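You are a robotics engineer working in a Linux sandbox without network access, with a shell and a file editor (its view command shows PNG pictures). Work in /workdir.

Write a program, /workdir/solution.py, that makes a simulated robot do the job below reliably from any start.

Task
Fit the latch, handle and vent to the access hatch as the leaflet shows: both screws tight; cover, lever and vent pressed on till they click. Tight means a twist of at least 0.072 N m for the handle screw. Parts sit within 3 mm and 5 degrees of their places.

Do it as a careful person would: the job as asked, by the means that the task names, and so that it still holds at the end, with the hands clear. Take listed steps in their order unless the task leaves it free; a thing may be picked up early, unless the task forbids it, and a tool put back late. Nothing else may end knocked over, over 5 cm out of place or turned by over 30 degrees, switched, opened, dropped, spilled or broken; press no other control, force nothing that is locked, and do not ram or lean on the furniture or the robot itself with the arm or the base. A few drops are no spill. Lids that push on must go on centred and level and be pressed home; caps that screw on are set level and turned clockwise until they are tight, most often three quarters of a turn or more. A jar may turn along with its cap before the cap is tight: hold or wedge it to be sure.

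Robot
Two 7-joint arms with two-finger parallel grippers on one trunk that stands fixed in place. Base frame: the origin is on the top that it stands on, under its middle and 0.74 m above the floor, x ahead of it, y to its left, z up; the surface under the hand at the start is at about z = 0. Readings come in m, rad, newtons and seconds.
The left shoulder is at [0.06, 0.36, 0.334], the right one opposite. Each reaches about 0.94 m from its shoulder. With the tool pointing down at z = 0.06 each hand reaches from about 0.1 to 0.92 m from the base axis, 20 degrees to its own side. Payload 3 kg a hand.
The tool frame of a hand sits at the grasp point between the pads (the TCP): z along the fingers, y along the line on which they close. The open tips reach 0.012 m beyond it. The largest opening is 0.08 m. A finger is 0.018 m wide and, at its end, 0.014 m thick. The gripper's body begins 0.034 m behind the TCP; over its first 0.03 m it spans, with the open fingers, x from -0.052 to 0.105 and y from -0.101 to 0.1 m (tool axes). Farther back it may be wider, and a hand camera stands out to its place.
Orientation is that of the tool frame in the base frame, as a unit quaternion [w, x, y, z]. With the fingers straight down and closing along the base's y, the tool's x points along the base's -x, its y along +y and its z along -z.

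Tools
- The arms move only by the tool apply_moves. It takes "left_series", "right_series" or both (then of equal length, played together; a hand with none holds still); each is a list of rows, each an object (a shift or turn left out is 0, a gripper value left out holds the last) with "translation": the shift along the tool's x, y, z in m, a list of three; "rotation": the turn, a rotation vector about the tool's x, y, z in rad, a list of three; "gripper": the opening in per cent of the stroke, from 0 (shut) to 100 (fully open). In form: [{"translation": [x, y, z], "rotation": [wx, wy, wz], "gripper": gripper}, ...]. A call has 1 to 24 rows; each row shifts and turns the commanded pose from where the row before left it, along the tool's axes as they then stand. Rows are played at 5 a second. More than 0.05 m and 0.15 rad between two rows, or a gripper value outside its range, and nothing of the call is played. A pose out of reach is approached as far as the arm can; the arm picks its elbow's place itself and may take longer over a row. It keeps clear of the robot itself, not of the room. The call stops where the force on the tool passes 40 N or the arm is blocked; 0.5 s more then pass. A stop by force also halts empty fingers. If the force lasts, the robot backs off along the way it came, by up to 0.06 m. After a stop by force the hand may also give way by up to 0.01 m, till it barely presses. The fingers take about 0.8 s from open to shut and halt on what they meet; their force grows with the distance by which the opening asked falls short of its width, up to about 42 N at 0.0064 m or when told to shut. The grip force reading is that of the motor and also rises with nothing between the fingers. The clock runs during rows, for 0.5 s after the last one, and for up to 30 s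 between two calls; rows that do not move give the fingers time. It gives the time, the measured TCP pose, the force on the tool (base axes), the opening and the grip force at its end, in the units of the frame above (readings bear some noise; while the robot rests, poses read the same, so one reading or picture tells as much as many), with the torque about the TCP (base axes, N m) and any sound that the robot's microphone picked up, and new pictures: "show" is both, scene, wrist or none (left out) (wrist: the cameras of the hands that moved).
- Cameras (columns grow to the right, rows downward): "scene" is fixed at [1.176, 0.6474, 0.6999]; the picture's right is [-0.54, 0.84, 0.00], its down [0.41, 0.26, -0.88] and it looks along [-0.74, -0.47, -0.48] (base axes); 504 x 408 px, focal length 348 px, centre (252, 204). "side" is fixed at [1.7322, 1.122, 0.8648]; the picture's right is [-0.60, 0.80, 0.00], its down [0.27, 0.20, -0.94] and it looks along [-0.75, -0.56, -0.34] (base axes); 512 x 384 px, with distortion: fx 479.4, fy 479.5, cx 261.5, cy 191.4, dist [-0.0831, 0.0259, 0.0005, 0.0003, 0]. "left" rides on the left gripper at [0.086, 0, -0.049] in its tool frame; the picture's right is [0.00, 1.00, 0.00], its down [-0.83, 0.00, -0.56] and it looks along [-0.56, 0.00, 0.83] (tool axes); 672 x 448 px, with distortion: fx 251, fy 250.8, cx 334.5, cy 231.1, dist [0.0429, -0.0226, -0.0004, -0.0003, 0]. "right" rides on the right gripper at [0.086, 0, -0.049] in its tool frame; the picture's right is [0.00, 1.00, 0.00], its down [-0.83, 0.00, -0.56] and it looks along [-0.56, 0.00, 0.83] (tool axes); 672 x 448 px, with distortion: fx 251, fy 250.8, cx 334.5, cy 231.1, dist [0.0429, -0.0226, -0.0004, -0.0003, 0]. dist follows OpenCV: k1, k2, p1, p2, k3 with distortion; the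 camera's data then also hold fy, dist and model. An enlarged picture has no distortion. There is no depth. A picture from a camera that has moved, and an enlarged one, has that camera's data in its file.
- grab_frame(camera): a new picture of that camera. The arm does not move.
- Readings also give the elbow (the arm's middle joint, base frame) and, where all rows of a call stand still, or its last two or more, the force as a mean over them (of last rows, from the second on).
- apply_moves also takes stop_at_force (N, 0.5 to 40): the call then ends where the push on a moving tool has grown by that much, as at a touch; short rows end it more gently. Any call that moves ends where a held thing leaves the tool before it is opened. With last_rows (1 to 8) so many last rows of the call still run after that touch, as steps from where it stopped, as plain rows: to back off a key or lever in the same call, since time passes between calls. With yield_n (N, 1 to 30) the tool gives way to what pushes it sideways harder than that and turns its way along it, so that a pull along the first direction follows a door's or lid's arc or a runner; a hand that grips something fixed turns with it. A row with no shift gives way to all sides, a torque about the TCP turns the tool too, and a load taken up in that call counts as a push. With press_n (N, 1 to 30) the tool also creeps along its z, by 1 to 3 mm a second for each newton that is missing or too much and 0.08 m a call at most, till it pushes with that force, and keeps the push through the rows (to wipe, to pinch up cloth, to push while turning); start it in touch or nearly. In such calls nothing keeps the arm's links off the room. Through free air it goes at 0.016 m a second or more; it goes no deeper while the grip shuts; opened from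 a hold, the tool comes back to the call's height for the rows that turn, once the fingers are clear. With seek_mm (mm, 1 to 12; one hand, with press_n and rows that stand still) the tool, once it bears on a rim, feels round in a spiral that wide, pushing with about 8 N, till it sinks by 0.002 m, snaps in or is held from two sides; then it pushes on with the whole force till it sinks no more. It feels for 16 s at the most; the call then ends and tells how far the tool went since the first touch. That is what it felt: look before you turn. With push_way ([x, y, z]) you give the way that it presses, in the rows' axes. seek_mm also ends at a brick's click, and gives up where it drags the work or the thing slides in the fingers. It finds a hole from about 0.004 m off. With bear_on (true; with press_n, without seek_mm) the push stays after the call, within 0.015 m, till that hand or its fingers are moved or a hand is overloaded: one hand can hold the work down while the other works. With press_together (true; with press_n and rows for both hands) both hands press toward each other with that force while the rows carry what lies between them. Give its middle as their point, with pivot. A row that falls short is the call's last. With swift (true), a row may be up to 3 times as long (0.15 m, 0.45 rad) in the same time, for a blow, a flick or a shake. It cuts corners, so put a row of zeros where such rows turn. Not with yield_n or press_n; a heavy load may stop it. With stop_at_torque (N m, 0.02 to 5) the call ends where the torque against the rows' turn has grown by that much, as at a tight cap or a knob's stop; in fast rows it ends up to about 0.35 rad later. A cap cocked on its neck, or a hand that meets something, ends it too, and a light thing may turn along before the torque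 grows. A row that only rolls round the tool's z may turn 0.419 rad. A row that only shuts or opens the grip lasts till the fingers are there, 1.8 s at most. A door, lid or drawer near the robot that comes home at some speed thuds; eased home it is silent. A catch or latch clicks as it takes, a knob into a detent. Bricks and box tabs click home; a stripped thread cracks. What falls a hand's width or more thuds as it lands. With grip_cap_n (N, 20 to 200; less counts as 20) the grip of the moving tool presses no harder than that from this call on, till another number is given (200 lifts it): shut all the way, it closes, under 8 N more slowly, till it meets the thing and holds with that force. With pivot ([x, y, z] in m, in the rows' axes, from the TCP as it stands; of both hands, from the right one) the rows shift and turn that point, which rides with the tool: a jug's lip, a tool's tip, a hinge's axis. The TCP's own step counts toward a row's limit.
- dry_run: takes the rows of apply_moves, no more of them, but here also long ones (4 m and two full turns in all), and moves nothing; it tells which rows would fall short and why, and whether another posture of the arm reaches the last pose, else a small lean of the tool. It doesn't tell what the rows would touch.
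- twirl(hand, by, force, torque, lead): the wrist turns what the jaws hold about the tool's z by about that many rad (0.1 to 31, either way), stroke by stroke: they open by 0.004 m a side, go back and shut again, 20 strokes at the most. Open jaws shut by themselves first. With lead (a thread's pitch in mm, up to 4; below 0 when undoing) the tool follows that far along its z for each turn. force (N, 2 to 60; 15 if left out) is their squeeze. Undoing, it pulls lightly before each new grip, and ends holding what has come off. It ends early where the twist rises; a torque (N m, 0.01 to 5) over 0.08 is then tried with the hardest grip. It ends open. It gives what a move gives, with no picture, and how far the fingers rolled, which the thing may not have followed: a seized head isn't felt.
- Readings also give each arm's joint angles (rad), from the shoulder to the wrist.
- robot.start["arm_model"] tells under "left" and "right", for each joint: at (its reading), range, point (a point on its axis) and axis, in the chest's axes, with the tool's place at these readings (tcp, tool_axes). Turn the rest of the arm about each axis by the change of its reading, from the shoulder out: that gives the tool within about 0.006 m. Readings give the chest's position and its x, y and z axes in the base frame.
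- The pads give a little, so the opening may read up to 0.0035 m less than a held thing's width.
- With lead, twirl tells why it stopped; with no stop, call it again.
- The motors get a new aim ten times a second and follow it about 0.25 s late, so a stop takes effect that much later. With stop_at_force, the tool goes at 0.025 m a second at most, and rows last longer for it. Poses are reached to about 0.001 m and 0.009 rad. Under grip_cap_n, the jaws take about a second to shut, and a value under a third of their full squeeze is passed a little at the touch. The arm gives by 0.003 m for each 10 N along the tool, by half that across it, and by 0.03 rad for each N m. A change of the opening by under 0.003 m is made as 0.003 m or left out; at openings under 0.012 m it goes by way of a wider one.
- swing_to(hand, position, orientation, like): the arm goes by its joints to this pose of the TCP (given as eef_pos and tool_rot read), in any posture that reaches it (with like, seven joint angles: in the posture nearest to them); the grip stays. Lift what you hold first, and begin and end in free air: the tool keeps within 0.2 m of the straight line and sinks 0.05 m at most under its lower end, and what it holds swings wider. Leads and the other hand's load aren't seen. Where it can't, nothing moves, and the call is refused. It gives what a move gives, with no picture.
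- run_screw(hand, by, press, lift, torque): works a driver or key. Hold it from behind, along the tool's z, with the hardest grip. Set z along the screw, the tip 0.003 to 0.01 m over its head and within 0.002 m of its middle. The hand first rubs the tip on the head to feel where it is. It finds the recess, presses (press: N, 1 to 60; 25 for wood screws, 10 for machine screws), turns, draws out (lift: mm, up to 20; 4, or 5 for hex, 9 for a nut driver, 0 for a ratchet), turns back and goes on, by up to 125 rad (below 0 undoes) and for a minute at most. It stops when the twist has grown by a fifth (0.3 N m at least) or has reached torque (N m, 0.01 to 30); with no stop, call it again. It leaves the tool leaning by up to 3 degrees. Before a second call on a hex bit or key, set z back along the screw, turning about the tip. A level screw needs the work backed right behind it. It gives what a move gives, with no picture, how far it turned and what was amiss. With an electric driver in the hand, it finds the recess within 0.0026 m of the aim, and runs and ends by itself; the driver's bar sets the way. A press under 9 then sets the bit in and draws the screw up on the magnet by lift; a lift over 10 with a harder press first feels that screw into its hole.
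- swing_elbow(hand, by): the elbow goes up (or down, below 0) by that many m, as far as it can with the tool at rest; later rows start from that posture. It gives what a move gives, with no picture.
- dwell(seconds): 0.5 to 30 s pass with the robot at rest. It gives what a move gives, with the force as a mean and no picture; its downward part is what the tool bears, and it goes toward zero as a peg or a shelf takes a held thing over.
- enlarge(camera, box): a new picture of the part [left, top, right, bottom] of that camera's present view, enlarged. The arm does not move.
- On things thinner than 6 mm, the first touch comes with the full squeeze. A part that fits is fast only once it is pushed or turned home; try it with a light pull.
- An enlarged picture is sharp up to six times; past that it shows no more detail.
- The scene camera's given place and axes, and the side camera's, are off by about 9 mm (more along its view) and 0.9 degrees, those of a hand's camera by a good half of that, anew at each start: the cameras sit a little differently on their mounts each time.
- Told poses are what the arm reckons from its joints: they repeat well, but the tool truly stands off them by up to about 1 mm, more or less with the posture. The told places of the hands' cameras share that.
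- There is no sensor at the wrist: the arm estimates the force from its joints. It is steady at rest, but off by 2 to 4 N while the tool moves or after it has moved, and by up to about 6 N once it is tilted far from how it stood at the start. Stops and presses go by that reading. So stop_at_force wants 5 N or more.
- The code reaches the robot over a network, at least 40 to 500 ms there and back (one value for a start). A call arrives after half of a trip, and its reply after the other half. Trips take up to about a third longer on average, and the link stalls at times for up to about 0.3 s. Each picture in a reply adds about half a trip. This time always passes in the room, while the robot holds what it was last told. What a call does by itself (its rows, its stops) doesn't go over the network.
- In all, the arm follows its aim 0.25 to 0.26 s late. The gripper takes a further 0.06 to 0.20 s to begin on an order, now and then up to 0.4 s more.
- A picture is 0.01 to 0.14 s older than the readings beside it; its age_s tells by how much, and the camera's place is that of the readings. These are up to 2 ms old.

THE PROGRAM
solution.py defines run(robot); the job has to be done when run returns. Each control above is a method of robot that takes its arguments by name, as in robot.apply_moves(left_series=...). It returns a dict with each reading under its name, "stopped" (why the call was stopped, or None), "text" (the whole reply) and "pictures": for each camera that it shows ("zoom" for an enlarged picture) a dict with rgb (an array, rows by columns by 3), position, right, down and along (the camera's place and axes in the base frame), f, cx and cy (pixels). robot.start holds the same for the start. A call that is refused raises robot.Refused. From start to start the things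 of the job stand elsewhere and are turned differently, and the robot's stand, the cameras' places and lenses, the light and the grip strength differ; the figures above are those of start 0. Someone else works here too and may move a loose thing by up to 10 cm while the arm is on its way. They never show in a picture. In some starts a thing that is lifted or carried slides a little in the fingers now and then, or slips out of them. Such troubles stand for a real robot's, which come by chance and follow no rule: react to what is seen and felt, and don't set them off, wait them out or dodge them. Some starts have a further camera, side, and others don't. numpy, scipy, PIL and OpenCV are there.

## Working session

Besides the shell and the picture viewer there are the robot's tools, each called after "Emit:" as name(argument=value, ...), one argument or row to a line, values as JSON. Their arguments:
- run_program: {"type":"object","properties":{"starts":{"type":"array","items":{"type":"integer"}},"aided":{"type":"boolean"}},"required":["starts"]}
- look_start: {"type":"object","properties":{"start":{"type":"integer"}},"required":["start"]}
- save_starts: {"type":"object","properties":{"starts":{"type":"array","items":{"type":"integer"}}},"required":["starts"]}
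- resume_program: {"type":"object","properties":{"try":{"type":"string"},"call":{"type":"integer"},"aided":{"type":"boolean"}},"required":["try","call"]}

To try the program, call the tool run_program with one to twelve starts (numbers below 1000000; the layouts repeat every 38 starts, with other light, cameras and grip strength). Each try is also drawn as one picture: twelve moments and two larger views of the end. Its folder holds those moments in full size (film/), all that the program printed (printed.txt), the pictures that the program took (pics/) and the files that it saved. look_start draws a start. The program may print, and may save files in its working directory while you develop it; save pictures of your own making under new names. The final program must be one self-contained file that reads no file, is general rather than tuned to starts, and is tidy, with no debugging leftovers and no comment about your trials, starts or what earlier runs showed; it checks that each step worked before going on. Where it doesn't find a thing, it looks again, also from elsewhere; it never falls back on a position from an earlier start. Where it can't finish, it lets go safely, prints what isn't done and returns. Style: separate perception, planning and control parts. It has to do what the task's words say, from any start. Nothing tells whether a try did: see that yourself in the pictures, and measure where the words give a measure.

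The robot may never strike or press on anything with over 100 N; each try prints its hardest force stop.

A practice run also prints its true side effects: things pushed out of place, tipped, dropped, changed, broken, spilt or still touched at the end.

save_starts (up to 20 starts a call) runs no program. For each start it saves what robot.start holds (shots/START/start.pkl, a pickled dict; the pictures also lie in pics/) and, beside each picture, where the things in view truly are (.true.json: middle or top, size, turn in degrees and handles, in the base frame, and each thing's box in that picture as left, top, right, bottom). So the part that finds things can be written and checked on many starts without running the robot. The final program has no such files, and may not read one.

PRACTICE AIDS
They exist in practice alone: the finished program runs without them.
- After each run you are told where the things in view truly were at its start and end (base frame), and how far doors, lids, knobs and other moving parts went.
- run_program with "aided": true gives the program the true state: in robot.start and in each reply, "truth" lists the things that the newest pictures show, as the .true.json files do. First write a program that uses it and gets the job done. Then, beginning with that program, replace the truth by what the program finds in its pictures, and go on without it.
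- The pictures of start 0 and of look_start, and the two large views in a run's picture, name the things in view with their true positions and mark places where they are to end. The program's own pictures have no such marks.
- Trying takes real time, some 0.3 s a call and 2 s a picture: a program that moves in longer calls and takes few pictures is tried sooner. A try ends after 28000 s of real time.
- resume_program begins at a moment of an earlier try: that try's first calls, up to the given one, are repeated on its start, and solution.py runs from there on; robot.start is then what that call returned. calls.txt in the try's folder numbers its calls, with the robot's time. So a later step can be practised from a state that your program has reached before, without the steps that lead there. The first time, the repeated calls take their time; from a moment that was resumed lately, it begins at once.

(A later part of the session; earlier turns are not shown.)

```bash
cd /workdir; cat src/i_handling.py src/j_job.py | cut -c1-200 | head -300
```

```text
# ======================================================================================
# Control: taking, putting down and making room
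# ======================================================================================

class Handling:
    """Moves things about with one hand."""

    FIRM, GENTLE = 200, 25

    def __init__(self, hand):
        self.hand, self.sight, self.world = hand, Sight(hand), hand.world
        self.held = None

    def take(self, thing, reach):
        """Takes a thing and measures how it is held. Till it is gripped, the reach counts as one to avoid."""
        hand, kind, planned = self.hand, thing.kind, thing.pose
        if not hand.open_wide(reach.out[-1]):
            hand.set_opening(reach.opening)
        self.world.mishaps.append(reach.tool)
        hand.go(*reach.out[::-1], reach.tool, *reach.over, without=[thing])
        if not self.sight.glance(thing, GLANCE_SPREAD):
            raise Trouble(f"the {thing.name} is not where it was")
        correction = thing.pose @ inverse(planned)
        way_in = [correction @ pose for pose in (*reach.out[::-1], reach.tool)]
        hand.set_opening(reach.opening)
        if hand.feel_along(*way_in[1:]) > 2 * MM:
            hand.glide(*way_in[-2::-1])
            raise Trouble(f"the fingers met something on their way to the {thing.name}")
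        hand.grip(self.GENTLE if kind in (COVER, VENT) else self.FIRM)
        if hand.opening < max(0.5 * grasps_of(kind).widths[reach.grasp] - 3 * MM, 1 * MM):
            hand.set_opening(reach.opening)
            hand.glide(*way_in[-2::-1])
            raise Trouble(f"the fingers missed the {thing.name}")
        self.world.mishaps.pop()
        unturned = inverse(hand.pose) @ thing.pose
        unturned[1, 3] -= apply(unturned, place_of(inverse(reach.held)))[1]
        thing.taken_from, thing.pose, thing.sightings = thing.pose, None, 0
        self.held, hand.load = thing, (kind, reach.held)
        tool = way_in[-1]
        if kind is LEVER and is_on_spindle(self.world, thing.taken_from):
            # Askew, the lever would take the spindle along.
            tool = flat(*place_of(thing.taken_from), yaw_of(thing.taken_from)) @ inverse(reach.held)
            hand.glide(tool, step=4 * MM)
        hand.glide(*(moved(tool, place_of(pose) - place_of(reach.tool)) for pose in reach.over), step=8 * MM)
        self.sight.measure_load(thing, [blend(reach.held, unturned, share) for share in (0.5, 1)] if reach.is_nudged else ())

    def let_go(self, opening, way_out):
        """Opens the fingers and leaves by a way that is given as seen from the tool."""
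        hand, thing, tool = self.hand, self.held, self.hand.aim
        thing.pose = hand.pose @ hand.load[1]
        self.held = hand.load = None
        hand.set_opening(opening)
        hand.glide(*(tool @ pose for pose in way_out), step=8 * MM)

    def put_down(self, places, anyhow=False):
        """Leaves the held part at the best of the places, or wherever it first touches there. Tells if it did."""
        hand, part = self.hand, self.held
        for _ in range(3):
            reaches = plan_putting(hand, part, places)
            if not reaches:
                break
            reach, held = reaches[0], hand.load[1]
            hand.go(*reach.over[::-1], reach.tool, *reach.out, without=[part])
            if not anyhow:
                self.sight.measure_load(part)
                if has_shifted(part.kind, held, hand.load[1], 2.5 * MM):
                    continue
            hand.glide(reach.over[0])
            if hand.feel_along(reach.tool) < 4 * MM or anyhow:
                self.let_go(reach.opening, [inverse(reach.tool) @ pose for pose in reach.out])
                return True
            hand.glide(*reach.over)
            places = [place for place in places if np.linalg.norm(place[1][:2, 3] - (reach.tool @ held)[:2, 3]) > 0.03]
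        return False

    def empty_hand(self):
        """Gets rid of the held part, even if it is not known just how it sits in the fingers."""
        hand, part = self.hand, self.held
        places = [(0, pose) for pose in stopovers(self.world, part)]
        places += [(1 + rank, pose) for rank, pose in parking_places(self.world, part, [])]
        with contextlib.suppress(Trouble):
            if self.put_down(places, True) or self.put_down([(cost, as_held(hand, pose)) for cost, pose in places], True):
                return
        if not self.note_drop():
            hand.feel_along(frame((*hand.aim[:2, 3], 0), hand.aim[:3, :3]))
            self.let_go(min(hand.opening + 6 * MM, hand.FULL_OPENING), [inverse(hand.aim) @ moved(hand.aim, EZ * 0.06)])

    def put_away(self):
        """Lifts the hand into free air, without any part in it."""
        self.note_drop()
        self.hand.get_clear()
        if self.held in self.world.parts:
            self.empty_hand()
            self.hand.get_clear()

    def rest(self):
        """Takes the arm out of the other one's way, with the elbow up. It keeps the driver if it holds it."""
        self.put_away()
        space = self.hand.space()
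        pose = space.lifted(plan_rest(self.hand))
        postures, costs = space.postures(pose)
        self.hand.go_to_any((0, [pose], postures[i]) for i in np.argsort(costs + np.abs(postures[:, 2]))[::8])

    def note_drop(self):
        """Tells whether the held thing has left the fingers, and if so, notes where to look for it."""
        hand, thing = self.hand, self.held
        if thing is None or hand.load is not None:
            return False
        self.held, thing.last_place = None, place_of(hand.pose)
        likely = [thing.taken_from] + ([self.world.hatch.pose @ thing.seat.home] if thing.seat else [])
        thing.pose = next((pose for pose in likely if np.linalg.norm((place_of(pose) - thing.last_place)[:2]) < 0.03), None)
        return True

    def park(self, part, keep_out):
        """Moves a loose part out of the way, if it can be reached, and tells whether it could."""
        self.sight.locate(part)
        places = list(parking_places(self.world, part, keep_out))
        reach = plan_fetch(self.hand, part, lambda: places)
        if reach:
            self.take(part, reach)
            if not self.put_down(places):
                self.empty_hand()
        return bool(reach)

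    def drag_hatch(self, goal):
        """Slides the hatch over the bench by one of its walls, in as many strokes as that takes."""
        hand, world, lift = self.hand, self.world, EZ * 45 * MM
        for stroke in range(5):
            distance, angle = difference(world.hatch.pose, goal)
            if distance + 0.12 * angle < (8 + 3 * stroke) * MM:
                return
            planned = world.hatch.pose
            drag = plan_drag(hand, hatch_path(planned, goal))
            if not drag and stroke:
                return
            if not drag:
                raise Trouble("the hatch could not be slid to where it is needed")
            tools, opening, posture = drag
            hand.set_opening(opening)
            hand.go(moved(tools[0], lift), posture=posture)
            around = level_points(frame((*tools[0][:2, 3], 0)), (-0.065, 0.065), (-0.065, 0.065), HATCH_TOP)
            self.sight.refit_hatch([hand.zoom(around)], place_of(tools[0]))
            grasp = inverse(planned) @ tools[0]
            if hand.feel_along(world.hatch.pose @ grasp) < 2 * MM:
                hand.grip(self.FIRM)
                hand.glide(*tools[1:], step=5 * MM)
                world.move_hatch(flat(*(hand.pose @ inverse(grasp))[:2, 3], 0, yaw_of(hand.pose @ inverse(grasp))))
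                hand.set_opening(opening)
            hand.glide(moved(hand.pose, lift), step=8 * MM)
            self.sight.locate_hatch()

    def move_hatch(self, wishes=()):
        for path, in_the_way, keep_out in itertools.islice(plan_hatch_move(self.hand, wishes), 4):
            if all(self.park(part, keep_out) for part in in_the_way):
                return self.drag_hatch(path[-1])
        raise Cramped("there is no room to move the hatch")

    def make_way(self, part, at_seat):
        """Moves what keeps the hand from a part, or from its seat."""
        hand, world = self.hand, self.world
        others = [other for other in world.loose() if other is not part]
        if at_seat:
            accesses, movable = [seat_accesses(hand, part, others)[0][1]], others
        elif part in world.riders():
            accesses, movable = sources(hand, part, others), others
        else:
            accesses, movable = sources(hand, part, [world.hatch, *world.riders(), *others]), [world.hatch, *others]
        rooms = [swept_by(reach, part.kind) for reach in some_reaches(accesses)]
        options = [(room, blockers_of(room, movable)) for room in rooms]
        for room, blockers in sorted(options, key=lambda option: len(option[1]) + 2 * (world.hatch in option[1]))[:4]:
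            if blockers == [world.hatch]:
                return self.move_hatch([room for room, blockers in options if blockers == [world.hatch]])
            if blockers and all(self.park(other, room) for other in blockers if other is not world.hatch):
                return
        raise Cramped(f"the hand can't get at the {part.name}" + "'s seat" * at_seat)

    def fetch(self, part):
        """Gets the part into the hand in a way that lets it go to its seat, and gives the reach there."""
        hand, world = self.hand, self.world
        for _ in range(9):
            if self.held is None:
                if not leaves_seats_free(world, world.hatch.pose[None]).all():
                    self.move_hatch()
                self.sight.locate(part)
            seat = Choice(seat_accesses(hand, part))
            stops = functools.cache(functools.partial(rank_stopovers, hand, part, seat))
            if self.held is None:
                is_open = bool(best_transfer(seat))
                reach = is_open and plan_fetch(hand, part, stops, seat)
                if not reach:
                    self.make_way(part, at_seat=not is_open)
                    continue
                self.take(part, reach)
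            delivery = plan_delivery(hand, part)
            if delivery:
                return delivery
            if not self.put_down(stops()):
                self.empty_hand()
        raise Cramped(f"the {part.name} could not be got into the right grip")


# ======================================================================================
# The job
# ======================================================================================

# How many millimetres short of home a part may be, and how many degrees askew: once it has entered
# its seat and only has to be pushed on, and when it is fitted. A screw is fitted when it stands in its hole.
ENTERED = {LATCH: (35, 7), SPINDLE: (5, 7), CASSETTE: (11, 25), PLATE: (1.5, 4), SCREW: (8, 6.5),
           COVER: (5, 7), LEVER: (12, 7), VENT: (8, 10)}
FITTED = {**ENTERED, LATCH: (1.5, 5), CASSETTE: (2.5, 8), COVER: (1.5, 3), LEVER: (2, 4), VENT: (1.5, 3)}
SCREWED_DOWN = {SCREW: (2.5, 12)}


class Job:
    ATTEMPTS = 14
    SNAP_FORCES = (20, 31, 37)
    SCREW_TORQUE = 0.12
    # How many millimetres aside a part is aimed, try by try.
    AIMS = np.array([(0, 0), (0, 0), (0.9, 0), (-0.9, 0), (0, 0.9), (0, -0.9), (1.3, 1.3), (-1.3, -1.3), (1.3, -1.3), (-1.3, 1.3)])
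    # For the parts that the fingertips press: the height to press at, and the opening to do it with.
    PRESSED = {CASSETTE: (11.5 * MM, 17 * MM), COVER: (14.8 * MM, 30 * MM), VENT: (20.7 * MM, 20 * MM)}

    def __init__(self, robot):
        self.robot, self.world = robot, World()
        self.pair = [Handling(Hand(robot, side, self.world)) for side in ("right", "left")]
        self.handling = self.pair[0]
        self.cramps = 0

    @property
    def hand(self):
        return self.handling.hand

    @property
    def sight(self):
        return self.handling.sight

    def steps(self):
        fitting = [(f"fit the {part.name}", functools.partial(self.fit, part)) for part in self.world.parts]
        cover = [part.kind for part in self.world.parts].index(COVER)
        return [("find the hatch and the parts", self.get_ready), *fitting[:cover],
                ("tighten the screws", self.tighten_screws), *fitting[cover:]]

    def get_ready(self):
        world = self.world
        world.bench = look_for_bench([handling.hand for handling in self.pair[::-1]])
        world.driver.pose = world.bench @ DRIVER_IN_HOLDER
        poses = [world.bench @ frame((x, y, 0.25), downward(0)) for x in (0, 0.25, 0.5) for y in (0, 0.1, 0.2)]
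        self.pair.sort(key=lambda handling: sum(len(handling.hand.arm.postures(pose)) > 0 for pose in poses))
        idle, self.handling = self.pair
        idle.rest()
        self.sight.survey()

    # Sharing the work between the hands

    def roles(self):
        """The helping and the working hand. They swap after every second time that the work was cramped."""
        return self.pair[::-1] if self.cramps // 2 % 2 else self.pair

    def use(self, handling):
        if handling is not self.handling:
            self.handling.rest()
            self.handling = handling
        if not self.sight.is_calibrated:
            self.sight.calibrate()

    def give_driver(self, holder):
        """Sees to it that the driver is in that hand, or else in its holder."""
        for handling in self.pair:
            if handling.held is self.world.driver and handling is not holder:
                self.use(handling)
                self.return_driver()
        if holder is not None and holder.held is not self.world.driver:
            self.use(holder)
            self.take_driver()

    def arrange_for_fitting(self):
        """Where the work was cramped, the helping hand holds the tall driver out of the way."""
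        helper, worker = self.roles()
        self.give_driver(helper if self.cramps % 2 or helper.held is self.world.driver else None)
        self.use(worker)

    # Fitting a part

    def fit(self, part):
        self.arrange_for_fitting()
        kind, pose = part.kind, self.look_at_seat(part)
        is_there = self.sits(part, pose, ENTERED)
        if kind in (COVER, LEVER, VENT) and (kind is LEVER or part.presses > 1) and not self.has_snapped():
            is_there = False
        if not is_there and not any(self.deliver(part) for _ in range(5)):
            raise Trouble(f"the {part.name} can't be held the right way")
        if kind is LATCH:
            self.push_latch(part)
        elif kind in (COVER, VENT) or kind is CASSETTE and is_there and not self.sits(part, pose, FITTED):
            self.press(part)
        self.check(part)

    def has_snapped(self):
```

```bash
cd /workdir; cat src/i_handling.py src/j_job.py | tail -n +301; cat solution.py; cat dev/exp.py
```

```text
        return "snap" in self.world.sounds or "click" in self.world.sounds

    def sits(self, part, pose, limits):
        """Whether a part at that pose is in its seat, within the limits."""
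        if pose is None:
            return False
        aside, out, angle = misfit(self.world, part, pose)
        return aside < 2.2 * MM and out < limits[part.kind][0] * MM and angle < limits[part.kind][1] * DEG

    def look_at_seat(self, part):
        """The pose of a part that may be at its seat, if it is seen there."""
        if part.taken_from is None or self.handling.held is part or not may_be_at_seat(self.world, part):
            return None
        part.pose = self.sight.inspect(part)
        part.last_place = place_of(self.world.hatch.pose @ part.seat.home) if part.pose is None else None
        return part.pose

    def deliver(self, part):
        """Brings a part to its seat and lets go. Tells False if that takes a new plan or another grip."""
        hand, reach = self.hand, self.handling.fetch(part)
        self.world.sounds, part.presses = "", 0
        try:
            self.insert(part, reach)
        except Slid:
            hand.get_clear()
            return False
        is_lever = part.kind is LEVER
        if is_lever and holds_neck(inverse(hand.load[1])) and self.sits(part, hand.pose @ hand.load[1], ENTERED):
            self.snap_on(self.world.hatch.pose @ part.seat.home @ inverse(hand.load[1]))
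        self.handling.let_go(reach.opening, [inverse(reach.tool) @ pose for pose in reach.out])
        return not is_lever or self.has_snapped()

    def align(self, part):
        """Measures the part in the fingers, and the seat from the same place."""
        world = self.world
        seat = apply(release_pose(world, part), part.kind.corners).mean(0)
        size = (-0.035, 0.035) if part.kind is SCREW else (-0.055, 0.055)
        self.sight.measure_load(part)
        picture = self.hand.zoom(level_points(frame(seat * (1, 1, 0)), size, size, HATCH_TOP))
        self.sight.refit_hatch([picture], seat, anchor_of(world, part))

    def insert(self, part, reach):
        """Brings the held part into its seat. After a miss it looks again and aims a little aside."""
        hand, world = self.hand, self.world
        reach = reach._replace(held=hand.load[1])
        goal = inverse(world.hatch.pose) @ reach.tool @ reach.held
        way = world.hatch.pose[:3, :3] @ part.seat.way
        across = axes_from(way, EY if abs(way[2]) else EZ)[:, :2] * MM

        def aim():
            self.align(part)
            tool = world.hatch.pose @ goal @ inverse(hand.load[1])
            if not still_serves(hand, part, reach, tool):
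                raise Slid(f"the {part.name} has slid in the fingers")
            end = moved(tool, across @ self.AIMS[part.misses % len(self.AIMS)])
            hand.glide(moved(end, -way))
            return moved(end, -way), end

        hand.go(*reach.over[::-1], reach.tool, *reach.out, without=[part])
        aim()
        for _ in self.AIMS:
            (start, end), held = aim(), hand.load[1]
            is_in = hand.feel_along(end, step=3 * MM) < 1.5 * MM or self.sits(part, hand.pose @ held, ENTERED)
            if is_in and part.kind is SCREW:
                # A screw that misses its hole swings in the fingers without any force to speak of.
                hand.glide(start, step=4 * MM)
                self.sight.measure_load(part)
                is_in = not has_shifted(SCREW, held, hand.load[1], 3 * MM) and hand.feel_along(end, step=3 * MM) < 1.5 * MM
            if is_in:
                return
            part.misses += 1
            hand.glide(start, step=8 * MM)
        raise Trouble(f"the {part.name} does not go into its seat")

    def push_latch(self, latch):
        """Pushes the latch home by its faceplate, with a finger on either side of the bolt."""
        hand, world = self.hand, self.world
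        home = world.hatch.pose @ latch.seat.home
        out = max((inverse(home) @ latch.pose)[1, 3], 0) + 8 * MM
        hand.set_opening(24 * MM)
        ends = [home @ frame((0, 69 * MM, 13.5 * MM), downward(yaw)) for yaw in (90 * DEG, -90 * DEG)]
        paths = [[moved(end, home[:3, 1] * out + EZ * 0.05), moved(end, home[:3, 1] * out), end] for end in ends]
        above, before, end = hand.go_to_any(cheapest(hand.space(without=[latch]), hand.joints, [(0, p) for p in paths], 2))
        if hand.feel_along(before) < 2 * MM:
            hand.feel_along(end, step=3 * MM)
            latch.pose = home
        hand.glide(before, above)

    def snap_on(self, tool):
        """Pushes down past a pose of the tool, harder each time, till a part is heard to snap on."""
        for force in self.SNAP_FORCES:
            self.hand.glide(moved(tool, -EZ * 20 * MM), step=1.2 * MM, stop_at_force=force)
            if self.has_snapped():
                break
        self.hand.glide(self.hand.pose)

    def press(self, part):
        """Presses a part down with the fingertips, one of them on its highest side."""
        hand, world = self.hand, self.world
        height, opening = self.PRESSED[part.kind]
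        top = world.hatch.pose @ part.seat.home @ shift(z=height + Grasps.TIP)
        hand.set_opening(opening)
        tools = [frame(place_of(top), downward(yaw_of(top) + yaw)) for yaw in np.arange(12) * 30 * DEG]
        room = hand.space(without=[part]).hand_gaps([moved(tool, EZ * 3 * MM) for tool in tools])
        options = [(10 * abs(tool[:3, 0] @ part.pose[:3, 2]), [moved(tool, EZ * 0.05), tool])
                   for tool, gap in zip(tools, room) if gap > 0.5 * MM]
        above, tool = hand.go_to_any(cheapest(hand.space(without=[part]), hand.joints, options, 3))
        part.presses += 1
        if part.kind is CASSETTE:
            hand.feel_along(tool, step=2 * MM)
        elif hand.feel_along(moved(tool, EZ * 2 * MM)) < 12 * MM:
            self.snap_on(tool)
        hand.glide(above)
        part.pose = seated_like(world, part, part.pose)

    def check(self, part):
        """Looks whether the part is at home in its seat."""
        pose = self.sight.inspect(part)
        if pose is None:
            raise Trouble(f"the {part.name} is not at its seat")
        part.pose = pose
        if not self.sits(part, pose, FITTED):
            aside, out, angle = misfit(self.world, part, pose)
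            raise Trouble(f"the {part.name} is {aside / MM:.1f} mm beside its seat, {out / MM:.1f} mm out of it "
                          f"and {angle / DEG:.0f} degrees askew")
        if part.kind in (COVER, LEVER, VENT) and not self.has_snapped():
            raise Trouble(f"the {part.name} was not heard to snap on")
        part.pose, part.fitted = pose if part.kind is SCREW else seated_like(self.world, part, pose), True

    # The screws

    def tighten_screws(self):
        """Drives each screw home, puts the driver back, and looks whether the heads are down."""
        screws = [part for part in self.world.parts if part.kind is SCREW]
        for screw in screws:
            if not screw.fitted:
                self.fit(screw)
        for screw in screws:
            if not screw.is_tight:
                self.drive(screw)
        self.give_driver(None)
        for screw in screws:
            pose = self.look_at_seat(screw)
            screw.fitted, screw.is_tight = self.sits(screw, pose, ENTERED), screw.is_tight and self.sits(screw, pose, SCREWED_DOWN)
        if not all(screw.is_tight for screw in screws):
            raise Trouble("a screw is not tight")

    def take_driver(self):
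        hand, driver = self.hand, self.world.driver
        upright = self.world.bench @ DRIVER_IN_HOLDER
        points = apply(upright, DRIVER.corners)
        pictures = self.sight.views(points[points[:, 2] > 0.08], 0.22, 45 * DEG, 2, without=[driver])
        fit = self.sight.match(driver, pictures, [upright @ turn(EZ, yaw * DEG) for yaw in range(-80, 81, 20)],
                               spread(2, 2, 0.5, 2, 2, 8), 4 * MM, 2)
        if fit.score < 0.55:
            raise Trouble("the driver is not in its holder")
        driver.pose = fit.pose
        from_behind = grasps_of(DRIVER).poses[:, 2, 2] < -0.999
        transfer = best_transfer(Access(hand, DRIVER, driver.pose, 20 * MM, [driver], -0.08 * EZ, wanted=from_behind))
        if not transfer:
            raise Cramped("the hand can't get at the driver")
        self.handling.take(driver, transfer[1])

    def drive(self, screw):
        """Sets the bit over a screw and runs it in, till the twist rises with the head down."""
        worker = self.roles()[1]
        self.give_driver(worker)
        self.use(worker)
        hand, world, driver = self.hand, self.world, self.world.driver

        def tool_at(yaw, height):
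            return flat(*apply(screw.pose, SCREW_TOP) + EZ * height, yaw) @ inverse(hand.load[1])

        head, solids = apply(screw.pose, SCREW.corners), world.solids([screw])
        options = []
        for yaw in np.arange(12) * 30 * DEG:
            poses = [tool_at(yaw, 0.04), tool_at(yaw, -0.015)]
            if hand.space().hand_gaps(poses).min() > 15 * MM:
                options.append((3 * hidden(head, place_of(poses[1] @ hand.TOLD_MOUNT), solids).mean(), poses))
        above = hand.go_to_any(cheapest(hand.space(), hand.joints, options, 3))[0]
        yaw = yaw_of(above @ hand.load[1])
        for height in (25 * MM, 14 * MM):
            self.sight.measure_load(driver)
            hand.glide(tool_at(yaw, height))
            if not self.sight.glance(screw, spread(1.5, 1.5, 0.3, 1, 1, 0), 0.55):
                hand.glide(above)
                screw.fitted = False
                raise Trouble(f"the {screw.name} is not where it was")
        hand.glide(tool_at(yaw, 5 * MM))
        reply = hand.read(self.robot.run_screw(hand=hand.side, by=120, press=10, lift=4, torque=self.SCREW_TORQUE))
        hand.aim, head_down = hand.pose, apply(world.hatch.pose @ screw.seat.home, SCREW_TOP)
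        is_down = place_of(hand.pose @ hand.load[1])[2] < head_down[2] - 1.5 * MM
        hand.glide(moved(hand.pose, EZ * 0.045))
        # The hatch may have turned along in the end.
        self.sight.locate_hatch()
        screw.is_tight = "twist has grown" in (reply["stopped"] or "") and is_down
        screw.fitted = screw.is_tight
        if not screw.is_tight:
            raise Trouble(f"the {screw.name} did not get tight")
        screw.pose = seated_like(world, screw, screw.pose)

    def return_driver(self):
        hand, world, driver = self.hand, self.world, self.world.driver
        self.sight.measure_load(driver)
        for yaw in (0, 12, -12, 22, -22, 45, -45, 90, -90, 135, -135, 180):
            upright = DRIVER_IN_HOLDER @ turn(EZ, yaw * DEG)
            transfer = plan_leaving(hand, driver, world.bench @ upright, -0.072 * EZ)
            if transfer:
                break
        else:
            raise Trouble("the driver can't be got to its holder")
        reach = transfer[1]
        hand.go(*reach.over[::-1], reach.tool, *reach.out, without=[driver])
        for x, y in 2 * MM * self.AIMS:
            self.sight.measure_load(driver)
            tool = world.bench @ shift(x, y) @ upright @ inverse(hand.load[1])
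            hand.glide(moved(tool, EZ * 0.072))
            if hand.feel_along(tool) < 4 * MM:
                return self.handling.let_go(reach.opening, [inverse(reach.tool) @ pose for pose in reach.out])
            hand.glide(moved(tool, EZ * 0.075))
        raise Trouble("the driver does not go into its holder")

    # Going on after trouble

    def recover(self, attempt):
        """Gets the hand clear and brings what is known up to date, more thoroughly every other time."""
        hand, handling = self.hand, self.handling
        handling.note_drop()
        hand.get_clear()
        if self.world.is_surveyed and self.sight.is_calibrated:
            self.sight.locate_hatch()
            if attempt % 2 and handling.held is None:
                self.sight.review()
            elif attempt % 2 and handling.held is not self.world.driver:
                handling.empty_hand()

    def insist(self, name, step):
        self.world.sounds, self.cramps = "", 0
        for attempt in range(self.ATTEMPTS):
            try:
                if attempt:
                    self.recover(attempt - 1)
                step()
                return True
            except Exception as trouble:
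                print(f"Trouble while trying to {name}: {trouble}.")
                if isinstance(trouble, Cramped) or len(self.world.mishaps) > 2:
                    self.cramps += 1
                    self.world.mishaps.clear()
        return False

    def withdraw(self):
        """Leaves both hands empty and clear of everything."""
        self.handling.put_away()
        self.give_driver(None)
        self.hand.get_clear()

    def run(self):
        steps = self.steps()
        while steps and self.insist(*steps[0]):
            steps.pop(0)
        if not self.insist("put everything down", self.withdraw):
            steps.append(("put everything down", self.withdraw))
        print("Not done: " + ", ".join(name for name, _ in steps) + "." if steps else "Done.")


def run(robot):
    Job(robot).run()
import sys
sys.path.insert(0,'/workdir/dev')
exec(open('/workdir/dev/exp.py').read())
from rig import *
def run(robot): go(robot)
```

```bash
cd /workdir; cat src/h_sight.py
```

```text
# ======================================================================================
# Control: looking
# ======================================================================================

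def look_for_bench(hands):
    """Raises both hands, looks across the bench from there, and gives its rough pose."""
    for hand in hands:
        hand.glide(frame((*hand.pose[:2, 3], 0.46), hand.pose[:3, :3]), step=45 * MM)
    found = [(0.0, None)]
    for aside in (0, 25 * DEG, -25 * DEG, 55 * DEG, -55 * DEG):
        for hand in hands:
            place = place_of(plan_rest(hand))
            yaw = math.atan2(-place[1], 0.5 - place[0]) - aside * np.sign(place[1])
            hand.go(frame(place, downward(yaw, 5 * DEG)))
            picture = hand.wide_picture()
            found += [find_bench(picture, near) for _, near in sorted(yellow_places(picture), key=lambda b: -b[0])[:3]]
        score, bench = max(found, key=lambda item: item[0])
        if aside and score > 0.14:
            return bench
    raise Trouble("the bench with the driver was not found")


def level_points(pose, xs, ys, z):
    return apply(pose, [(x, y, z) for x in xs for y in ys])


def lie_over(pose, x, y, places):
    return is_inside(False, np.array([x, y, 1]), apply(inverse(pose), places))


class Sight:
    """Moves the camera of a hand about and keeps the world up to date with what it shows."""

    PATCH = np.array([[-0.2, -0.11], [0.59, 0.31]])
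    TILES = ((-0.06, 0.18), (0.19, 0.18), (0.44, 0.18), (0.44, -0.01), (0.19, -0.01), (-0.06, -0.01))
    # The merit of a fit that is believed where a thing is expected, and of one that ends a search.
    SURE, PLAIN = 0.55, 0.7

    def __init__(self, hand):
        self.hand, self.world = hand, hand.world
        self.is_calibrated = False

    def views(self, points, distance, slant, count=1, earlier=(), without=(), margin=12 * MM, azimuth=None):
        """Pictures of the points from so many sides."""
        pictures = []
        self.hand.open_wide()
        for _ in range(count):
            eyes = [place_of(picture.pose) for picture in (*earlier, *pictures)]
            self.hand.go_to_any(plan_views(self.hand, points, distance, slant, eyes, azimuth, without))
            pictures.append(self.hand.zoom(points, margin))
        return pictures

    def match(self, thing, pictures, poses, pose_spread, reach, restarts=0, pivot=None):
        shape = PLATE_IN_RECESS if thing.kind is PLATE and thing.fitted else thing.kind.shape
        return best_fit(pictures, shape, poses, pose_spread, reach, self.world.solids([thing]), restarts, pivot)

    # The whole bench

    def tile_view(self, x, y, earlier):
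        """A picture of one tile of the bench. A later one makes a point of what the earlier ones missed."""
        points = level_points(self.world.bench, x + np.linspace(-0.125, 0.125, 9), y + np.linspace(-0.095, 0.095, 7), 4 * MM)
        fixed = self.world.solids(self.world.parts)
        points = points[Solids(fixed + SURROUNDINGS.placed(self.world.bench)).distances(points).min(-1) > 0]
        if len(points) < 4:
            return []
        missed = [points[hidden(points, place_of(picture.pose), fixed)] for picture in earlier]
        try:
            return self.views(np.vstack([points] + 3 * missed), 0.33, (20 if earlier else 12) * DEG, 1, earlier)
        except Unreachable:
            return []

    def scan(self, earlier=None):
        """One more picture of each tile, added to its earlier ones."""
        return [before + self.tile_view(*tile, before) for tile, before in zip(self.TILES, earlier or [[]] * 6)]

    def survey(self):
        """Finds the hatch, the error of the camera's mount, the exact place of the holders, and the parts."""
        world, spindle = self.world, next(part for part in self.world.parts if part.kind is SPINDLE)
        tiles = self.scan()
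        world.hatch.pose = find_hatch(sum(tiles, []), world.bench, self.PATCH, world.shapes()).pose
        tiles = self.scan(tiles)
        far = sum(tiles, [])
        self.calibrate(far)
        world.bench = refine_bench(far, world.bench, [(HATCH.shape, world.hatch.pose)]).pose
        world.driver.pose, spindle.pose = world.bench @ DRIVER_IN_HOLDER, world.bench @ SPINDLE_IN_HOLDER
        world.is_surveyed = True
        self.list_parts(far)

    def list_parts(self, pictures):
        """Finds the parts whose places are not known, the plainest first."""
        order = (VENT, COVER, PLATE, LATCH, CASSETTE, LEVER, SPINDLE, SCREW)
        for part in sorted((part for part in self.world.parts if part.pose is None), key=lambda p: order.index(p.kind)):
            fits = self.candidates(part, pictures, self.PATCH, False)
            part.pose = fits[0].pose if fits and fits[0].merit > 0.4 else None

    def review(self):
        """Looks over the whole bench again, for things that are no longer where they were."""
        pictures = sum(self.scan(self.scan()), [])
        for part in self.world.loose():
            fit = self.match(part, pictures, [part.pose], LYING_SPREAD, 3 * MM)
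            if fit.score < 0.35 and part.kind is not SPINDLE:
                part.pose = None
        self.list_parts(pictures)

    # The hatch

    def hatch_views(self, count):
        top = level_points(self.world.hatch.pose, (-0.125, 0.125), (-0.095, 0.095), HATCH_TOP)
        return self.views(top, 0.3 if self.hand.load is None else 0.2, 20 * DEG, count, margin=0.06)

    def calibrate(self, far=()):
        """Finds the error of the camera's mount, by the hatch as it is seen from afar and from close by."""
        world, pose = self.world, self.world.hatch.pose
        riders = [solid for part in world.riders() for solid in part.kind.shape.placed(part.pose)]
        detail = (level_points(pose @ VENT_AXIS, (-0.03, 0.065), (-0.075, 0.03), HATCH_TOP) if riders
                  else level_points(pose @ SPINDLE_AXIS, (-0.035, 0.035), (-0.035, 0.057), HATCH_TOP))
        fit = fit_mount(far or self.hatch_views(5), self.views(detail, 0.16, 35 * DEG, 3), self.hand.mount, pose, riders)
        if fit.score < 0.6:
            raise Trouble("the hatch was not found")
        world.move_hatch(fit.pose)
        self.is_calibrated = True

    def locate_hatch(self):
        """Checks the hatch's pose from above, and searches for it where it has gone."""
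        world, hatch, pictures = self.world, self.world.hatch, self.hatch_views(2)
        fit = self.match(hatch, pictures, [hatch.pose], spread(4, 4, 0, 0, 0, 2), 6 * MM, 8)
        for attempt in range(3):
            if fit.score > 0.75:
                break
            pictures += sum(self.scan(), []) if attempt else []
            pose = find_hatch(pictures, world.bench, self.PATCH, world.shapes([hatch, *world.parts])).pose
            blockers = world.solids([hatch, *world.parts]) + [
                solid for part in world.riders() for solid in part.kind.shape.placed(pose @ inverse(hatch.pose) @ part.pose)]
            fit = best_fit(pictures, HATCH.shape, [pose, hatch.pose], spread(4, 4, 0, 0, 0, 2), 6 * MM, blockers, 6)
        if fit.score < 0.55:
            raise Trouble("the hatch was not found")
        world.move_hatch(fit.pose)

    def refit_hatch(self, pictures, near, anchor=None):
        """Corrects the hatch's pose by what close pictures show around a place, of it or of a part on it."""
        hatch = self.world.hatch
        anchor = anchor or hatch
        fit = self.match(anchor, pictures, [anchor.pose], spread(1.5, 1.5, 0, 0, 0, 0.3), 3 * MM, 6, frame(near))
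        if fit.count > 20:
            if fit.score < 0.5:
                raise Trouble(f"the {anchor.name} is not where it was")
            self.world.move_hatch(fit.pose @ inverse(anchor.pose) @ hatch.pose)

    # Loose parts

    def candidates(self, part, pictures, patch, thorough):
        world = self.world
        solids = Solids(world.solids([part]))

        def is_free(height):
            return lambda places: solids.distances(places + (height + 4 * MM) * EZ).min(-1) > 3 * MM

        def on_hatch(places):
            return lie_over(world.hatch.pose, 0.125, 0.095, places) & is_free(HATCH_TOP)(places)

        def by_plate(places):
            return lie_over(world.hatch.pose @ SPINDLE_AXIS, 0.042, 0.042, places)

        levels = [(0.0, (lambda places: np.ones(len(places), bool)) if part.kind is LEVER else is_free(0.0), True)]
        if part.taken_from is not None:
            levels.append((HATCH_TOP, on_hatch, True))
            levels += [(HATCH_TOP, on_hatch, False), (HATCH_TOP, by_plate, False)] * (part.kind is SCREW)
        return search_part(part.kind, pictures, world.bench, patch, world.shapes([part]), levels, thorough)

    def confirm(self, part, pose):
        """Looks closely at a place where the part may be, and gives the best fit there."""
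        kind, part.pose = part.kind, pose
        is_standing = kind is SPINDLE and abs(pose[2, 2]) > 0.9
        pictures = self.views(apply(pose, kind.corners), 0.14 + kind.radius, 28 * DEG, 2, without=[part])
        rests = [] if kind is LEVER or is_standing else resting_like(self.world, kind, pose)
        rests = [rest for rest in rests if has_room(self.world, part, rest)]
        fits = [self.match(part, pictures, rests, LYING_SPREAD, 4 * MM, 3)] if rests else []
        if kind is LEVER and is_on_spindle(self.world, pose):
            rests = [drooping_like(self.world, pose)]
            fits = [self.match(part, pictures, rests, DROOPING_SPREAD, 3 * MM, 4, rests[0])]
            fits[0].merit += 0.1
        if not fits or fits[0].merit < self.PLAIN:
            fits.append(self.match(part, pictures, [pose], STANDING_SPREAD if is_standing else 0.6 * PROPPED_SPREAD,
                                   4 * MM, 8))
            fits[-1].merit -= 0.08 * bool(rests)
        part.pose = None
        for fit in fits if kind is SCREW else ():
            # Half hidden, a screw would fit the edge of almost anything.
            fit.merit *= min(1.0, 0.2 + fit.share)
        return max(fits, key=lambda fit: fit.merit)

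    def search(self, part, pictures, patch):
        """Looks closely at the likeliest places that pictures of a patch show, and gives the fits there."""
        def promise(fit):
            middle = apply(fit.pose, part.kind.middle)
            return fit.merit - 0.15 * sum(np.linalg.norm(middle - place) < 12 * MM for place in part.searched)

        tried = []
        for thorough in (False, True):
            for fit in sorted(self.candidates(part, pictures, patch, thorough), key=promise)[:-4:-1]:
                if fit.merit > 0.35 and all(has_shifted(part.kind, fit.pose, pose, 6 * MM) for pose in tried):
                    tried.append(fit.pose)
                    part.searched.append(apply(fit.pose, part.kind.middle))
                    with contextlib.suppress(Unreachable):
                        yield self.confirm(part, fit.pose)
                    part.pose = None

    def locate(self, part):
        """Finds a part: where it was, else around there, else anywhere on the bench.

        A screw that has been seen again and again without being got hold of may be a mere mark.
        """
        sure, best = self.SURE + 0.03 * (part.kind is SCREW), None
        part.sightings += 1
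        if part.pose is not None:
            part.last_place = part.middle if part.last_place is None else part.last_place
            best = self.confirm(part, part.pose)
        if best is None or best.merit < (self.PLAIN if part.kind is SCREW and part.sightings > 2 else sure):
            for pictures, patch in self.ever_wider(part.last_place, best and best.pictures):
                for fit in self.search(part, pictures, patch):
                    best = fit if best is None or fit.merit > best.merit else best
                    if best.merit > self.PLAIN:
                        break
                if best is not None and best.merit > (sure if patch is self.PATCH else self.PLAIN):
                    break
            else:
                raise Trouble(f"the {part.name} was not found")
        part.pose, part.last_place = best.pose, None

    def ever_wider(self, place, close_ups):
        """Pictures and the patches that they show: around the place if there is one, then of the whole bench."""
        def around(reach):
            middle = apply(inverse(self.world.bench), place)[:2]
            return np.clip([middle - reach, middle + reach], *self.PATCH)

        if close_ups:
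            yield close_ups, around(0.05)
        if place is not None:
            points = level_points(self.world.bench, *np.linspace(*around(0.13), 6).T, 0.02)
            yield self.views(points, 0.3, 18 * DEG, 3), around(0.13)
        for _ in range(2):
            self.locate_hatch()
            yield sum(self.scan(self.scan()), []), self.PATCH

    def glance(self, thing, pose_spread, least=0.45):
        """Corrects a thing's pose by one picture from where the hand is. Tells False if it is seen to be gone."""
        picture = self.hand.zoom(apply(thing.pose, thing.kind.corners), 8 * MM)
        fit = self.match(thing, [picture], [thing.pose], pose_spread, 3 * MM, 2)
        if abs(fit.state[2]) > 1.5 * MM:
            fit = self.match(thing, [picture], [thing.pose], pose_spread * (3, 3, 1, 1, 1, 1), 3 * MM, 2)
        if fit.share > 0.3 and fit.score > least:
            thing.pose = fit.pose
        return fit.share <= 0.3 or fit.score > least

    # What the hand holds

    def measure_load(self, thing, guesses=()):
        """Measures how a thing sits between the fingers."""
        hand, (kind, held) = self.hand, self.hand.load
        picture = hand.zoom(apply(hand.pose @ held, kind.corners), 10 * MM, is_of_load=True)
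        poses = [hand.pose @ guess for guess in (held, *guesses)]
        if kind is SCREW:
            fit = fit_held_screw(picture, poses, hand.pose[:3, 1], self.world.solids())
        else:
            fit = self.match(thing, [picture], poses, NUDGED_SPREAD if guesses else HELD_SPREAD[kind], 2.5 * MM, 4, hand.pose)
            sunk = self.match(thing, [picture], [moved(fit.pose, -EZ * depth * MM) for depth in range(3, 20, 3)],
                              HELD_SPREAD[kind] * (1, 1, 2, 1, 2, 1), 2.5 * MM, 2, hand.pose)
            fit = sunk if sunk.score > fit.score + 0.035 else fit
            if fit.score < 0.7:
                slid = self.match(thing, [picture], poses, SLID_SPREAD, 6 * MM, 24, hand.pose)
                fit = slid if slid.score > fit.score + 0.1 else fit
        if fit.score < 0.4:
            raise Trouble(f"the {thing.name} does not sit in the fingers as it should")
        hand.load = kind, inverse(hand.pose) @ fit.pose

    # What has been fitted

    def inspect(self, part):
        """Looks at a part that was left at its seat. Gives its pose there, or None if it is not there."""
        world, kind = self.world, part.kind
        guess = world.hatch.pose @ part.seat.home if part.pose is None else part.pose
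        home = seated_like(world, part, guess)
        points = apply(home, kind.corners)
        points = points[points[:, 2] > 0.05] if kind is not LATCH else points[kind.corners[:, 1] > 0.05]
        azimuths = [yaw_of(home) + turned * DEG for turned in (60, 120)] if kind is LATCH else [None, None]
        tall = [] if kind is not SCREW else [other for other in world.parts if other.kind is SPINDLE]
        ignored = [thing for thing in (world.hatch, *world.riders())[kind is LATCH:] if thing not in tall]
        pictures = []
        for azimuth in azimuths:
            pictures += self.views(points, 0.13 + kind.radius, (45 if kind is LATCH else 32) * DEG, 1, pictures,
                                   ignored, 25 * MM, azimuth)
        before, part.pose = part.pose, home
        try:
            self.refit_hatch(pictures, points.mean(0), world.hatch if kind is COVER else anchor_of(world, part))
        finally:
            home, part.pose = part.pose, before
        fits = fits_at_seat(kind, pictures, home, guess, world.solids([part, world.hatch] if kind is CASSETTE else [part]))
        fits = [fit for fit in fits if misfit(world, part, fit.pose)[1] > -2.2 * MM]
        return max(fits, key=lambda fit: fit.merit).pose if fits else None
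```

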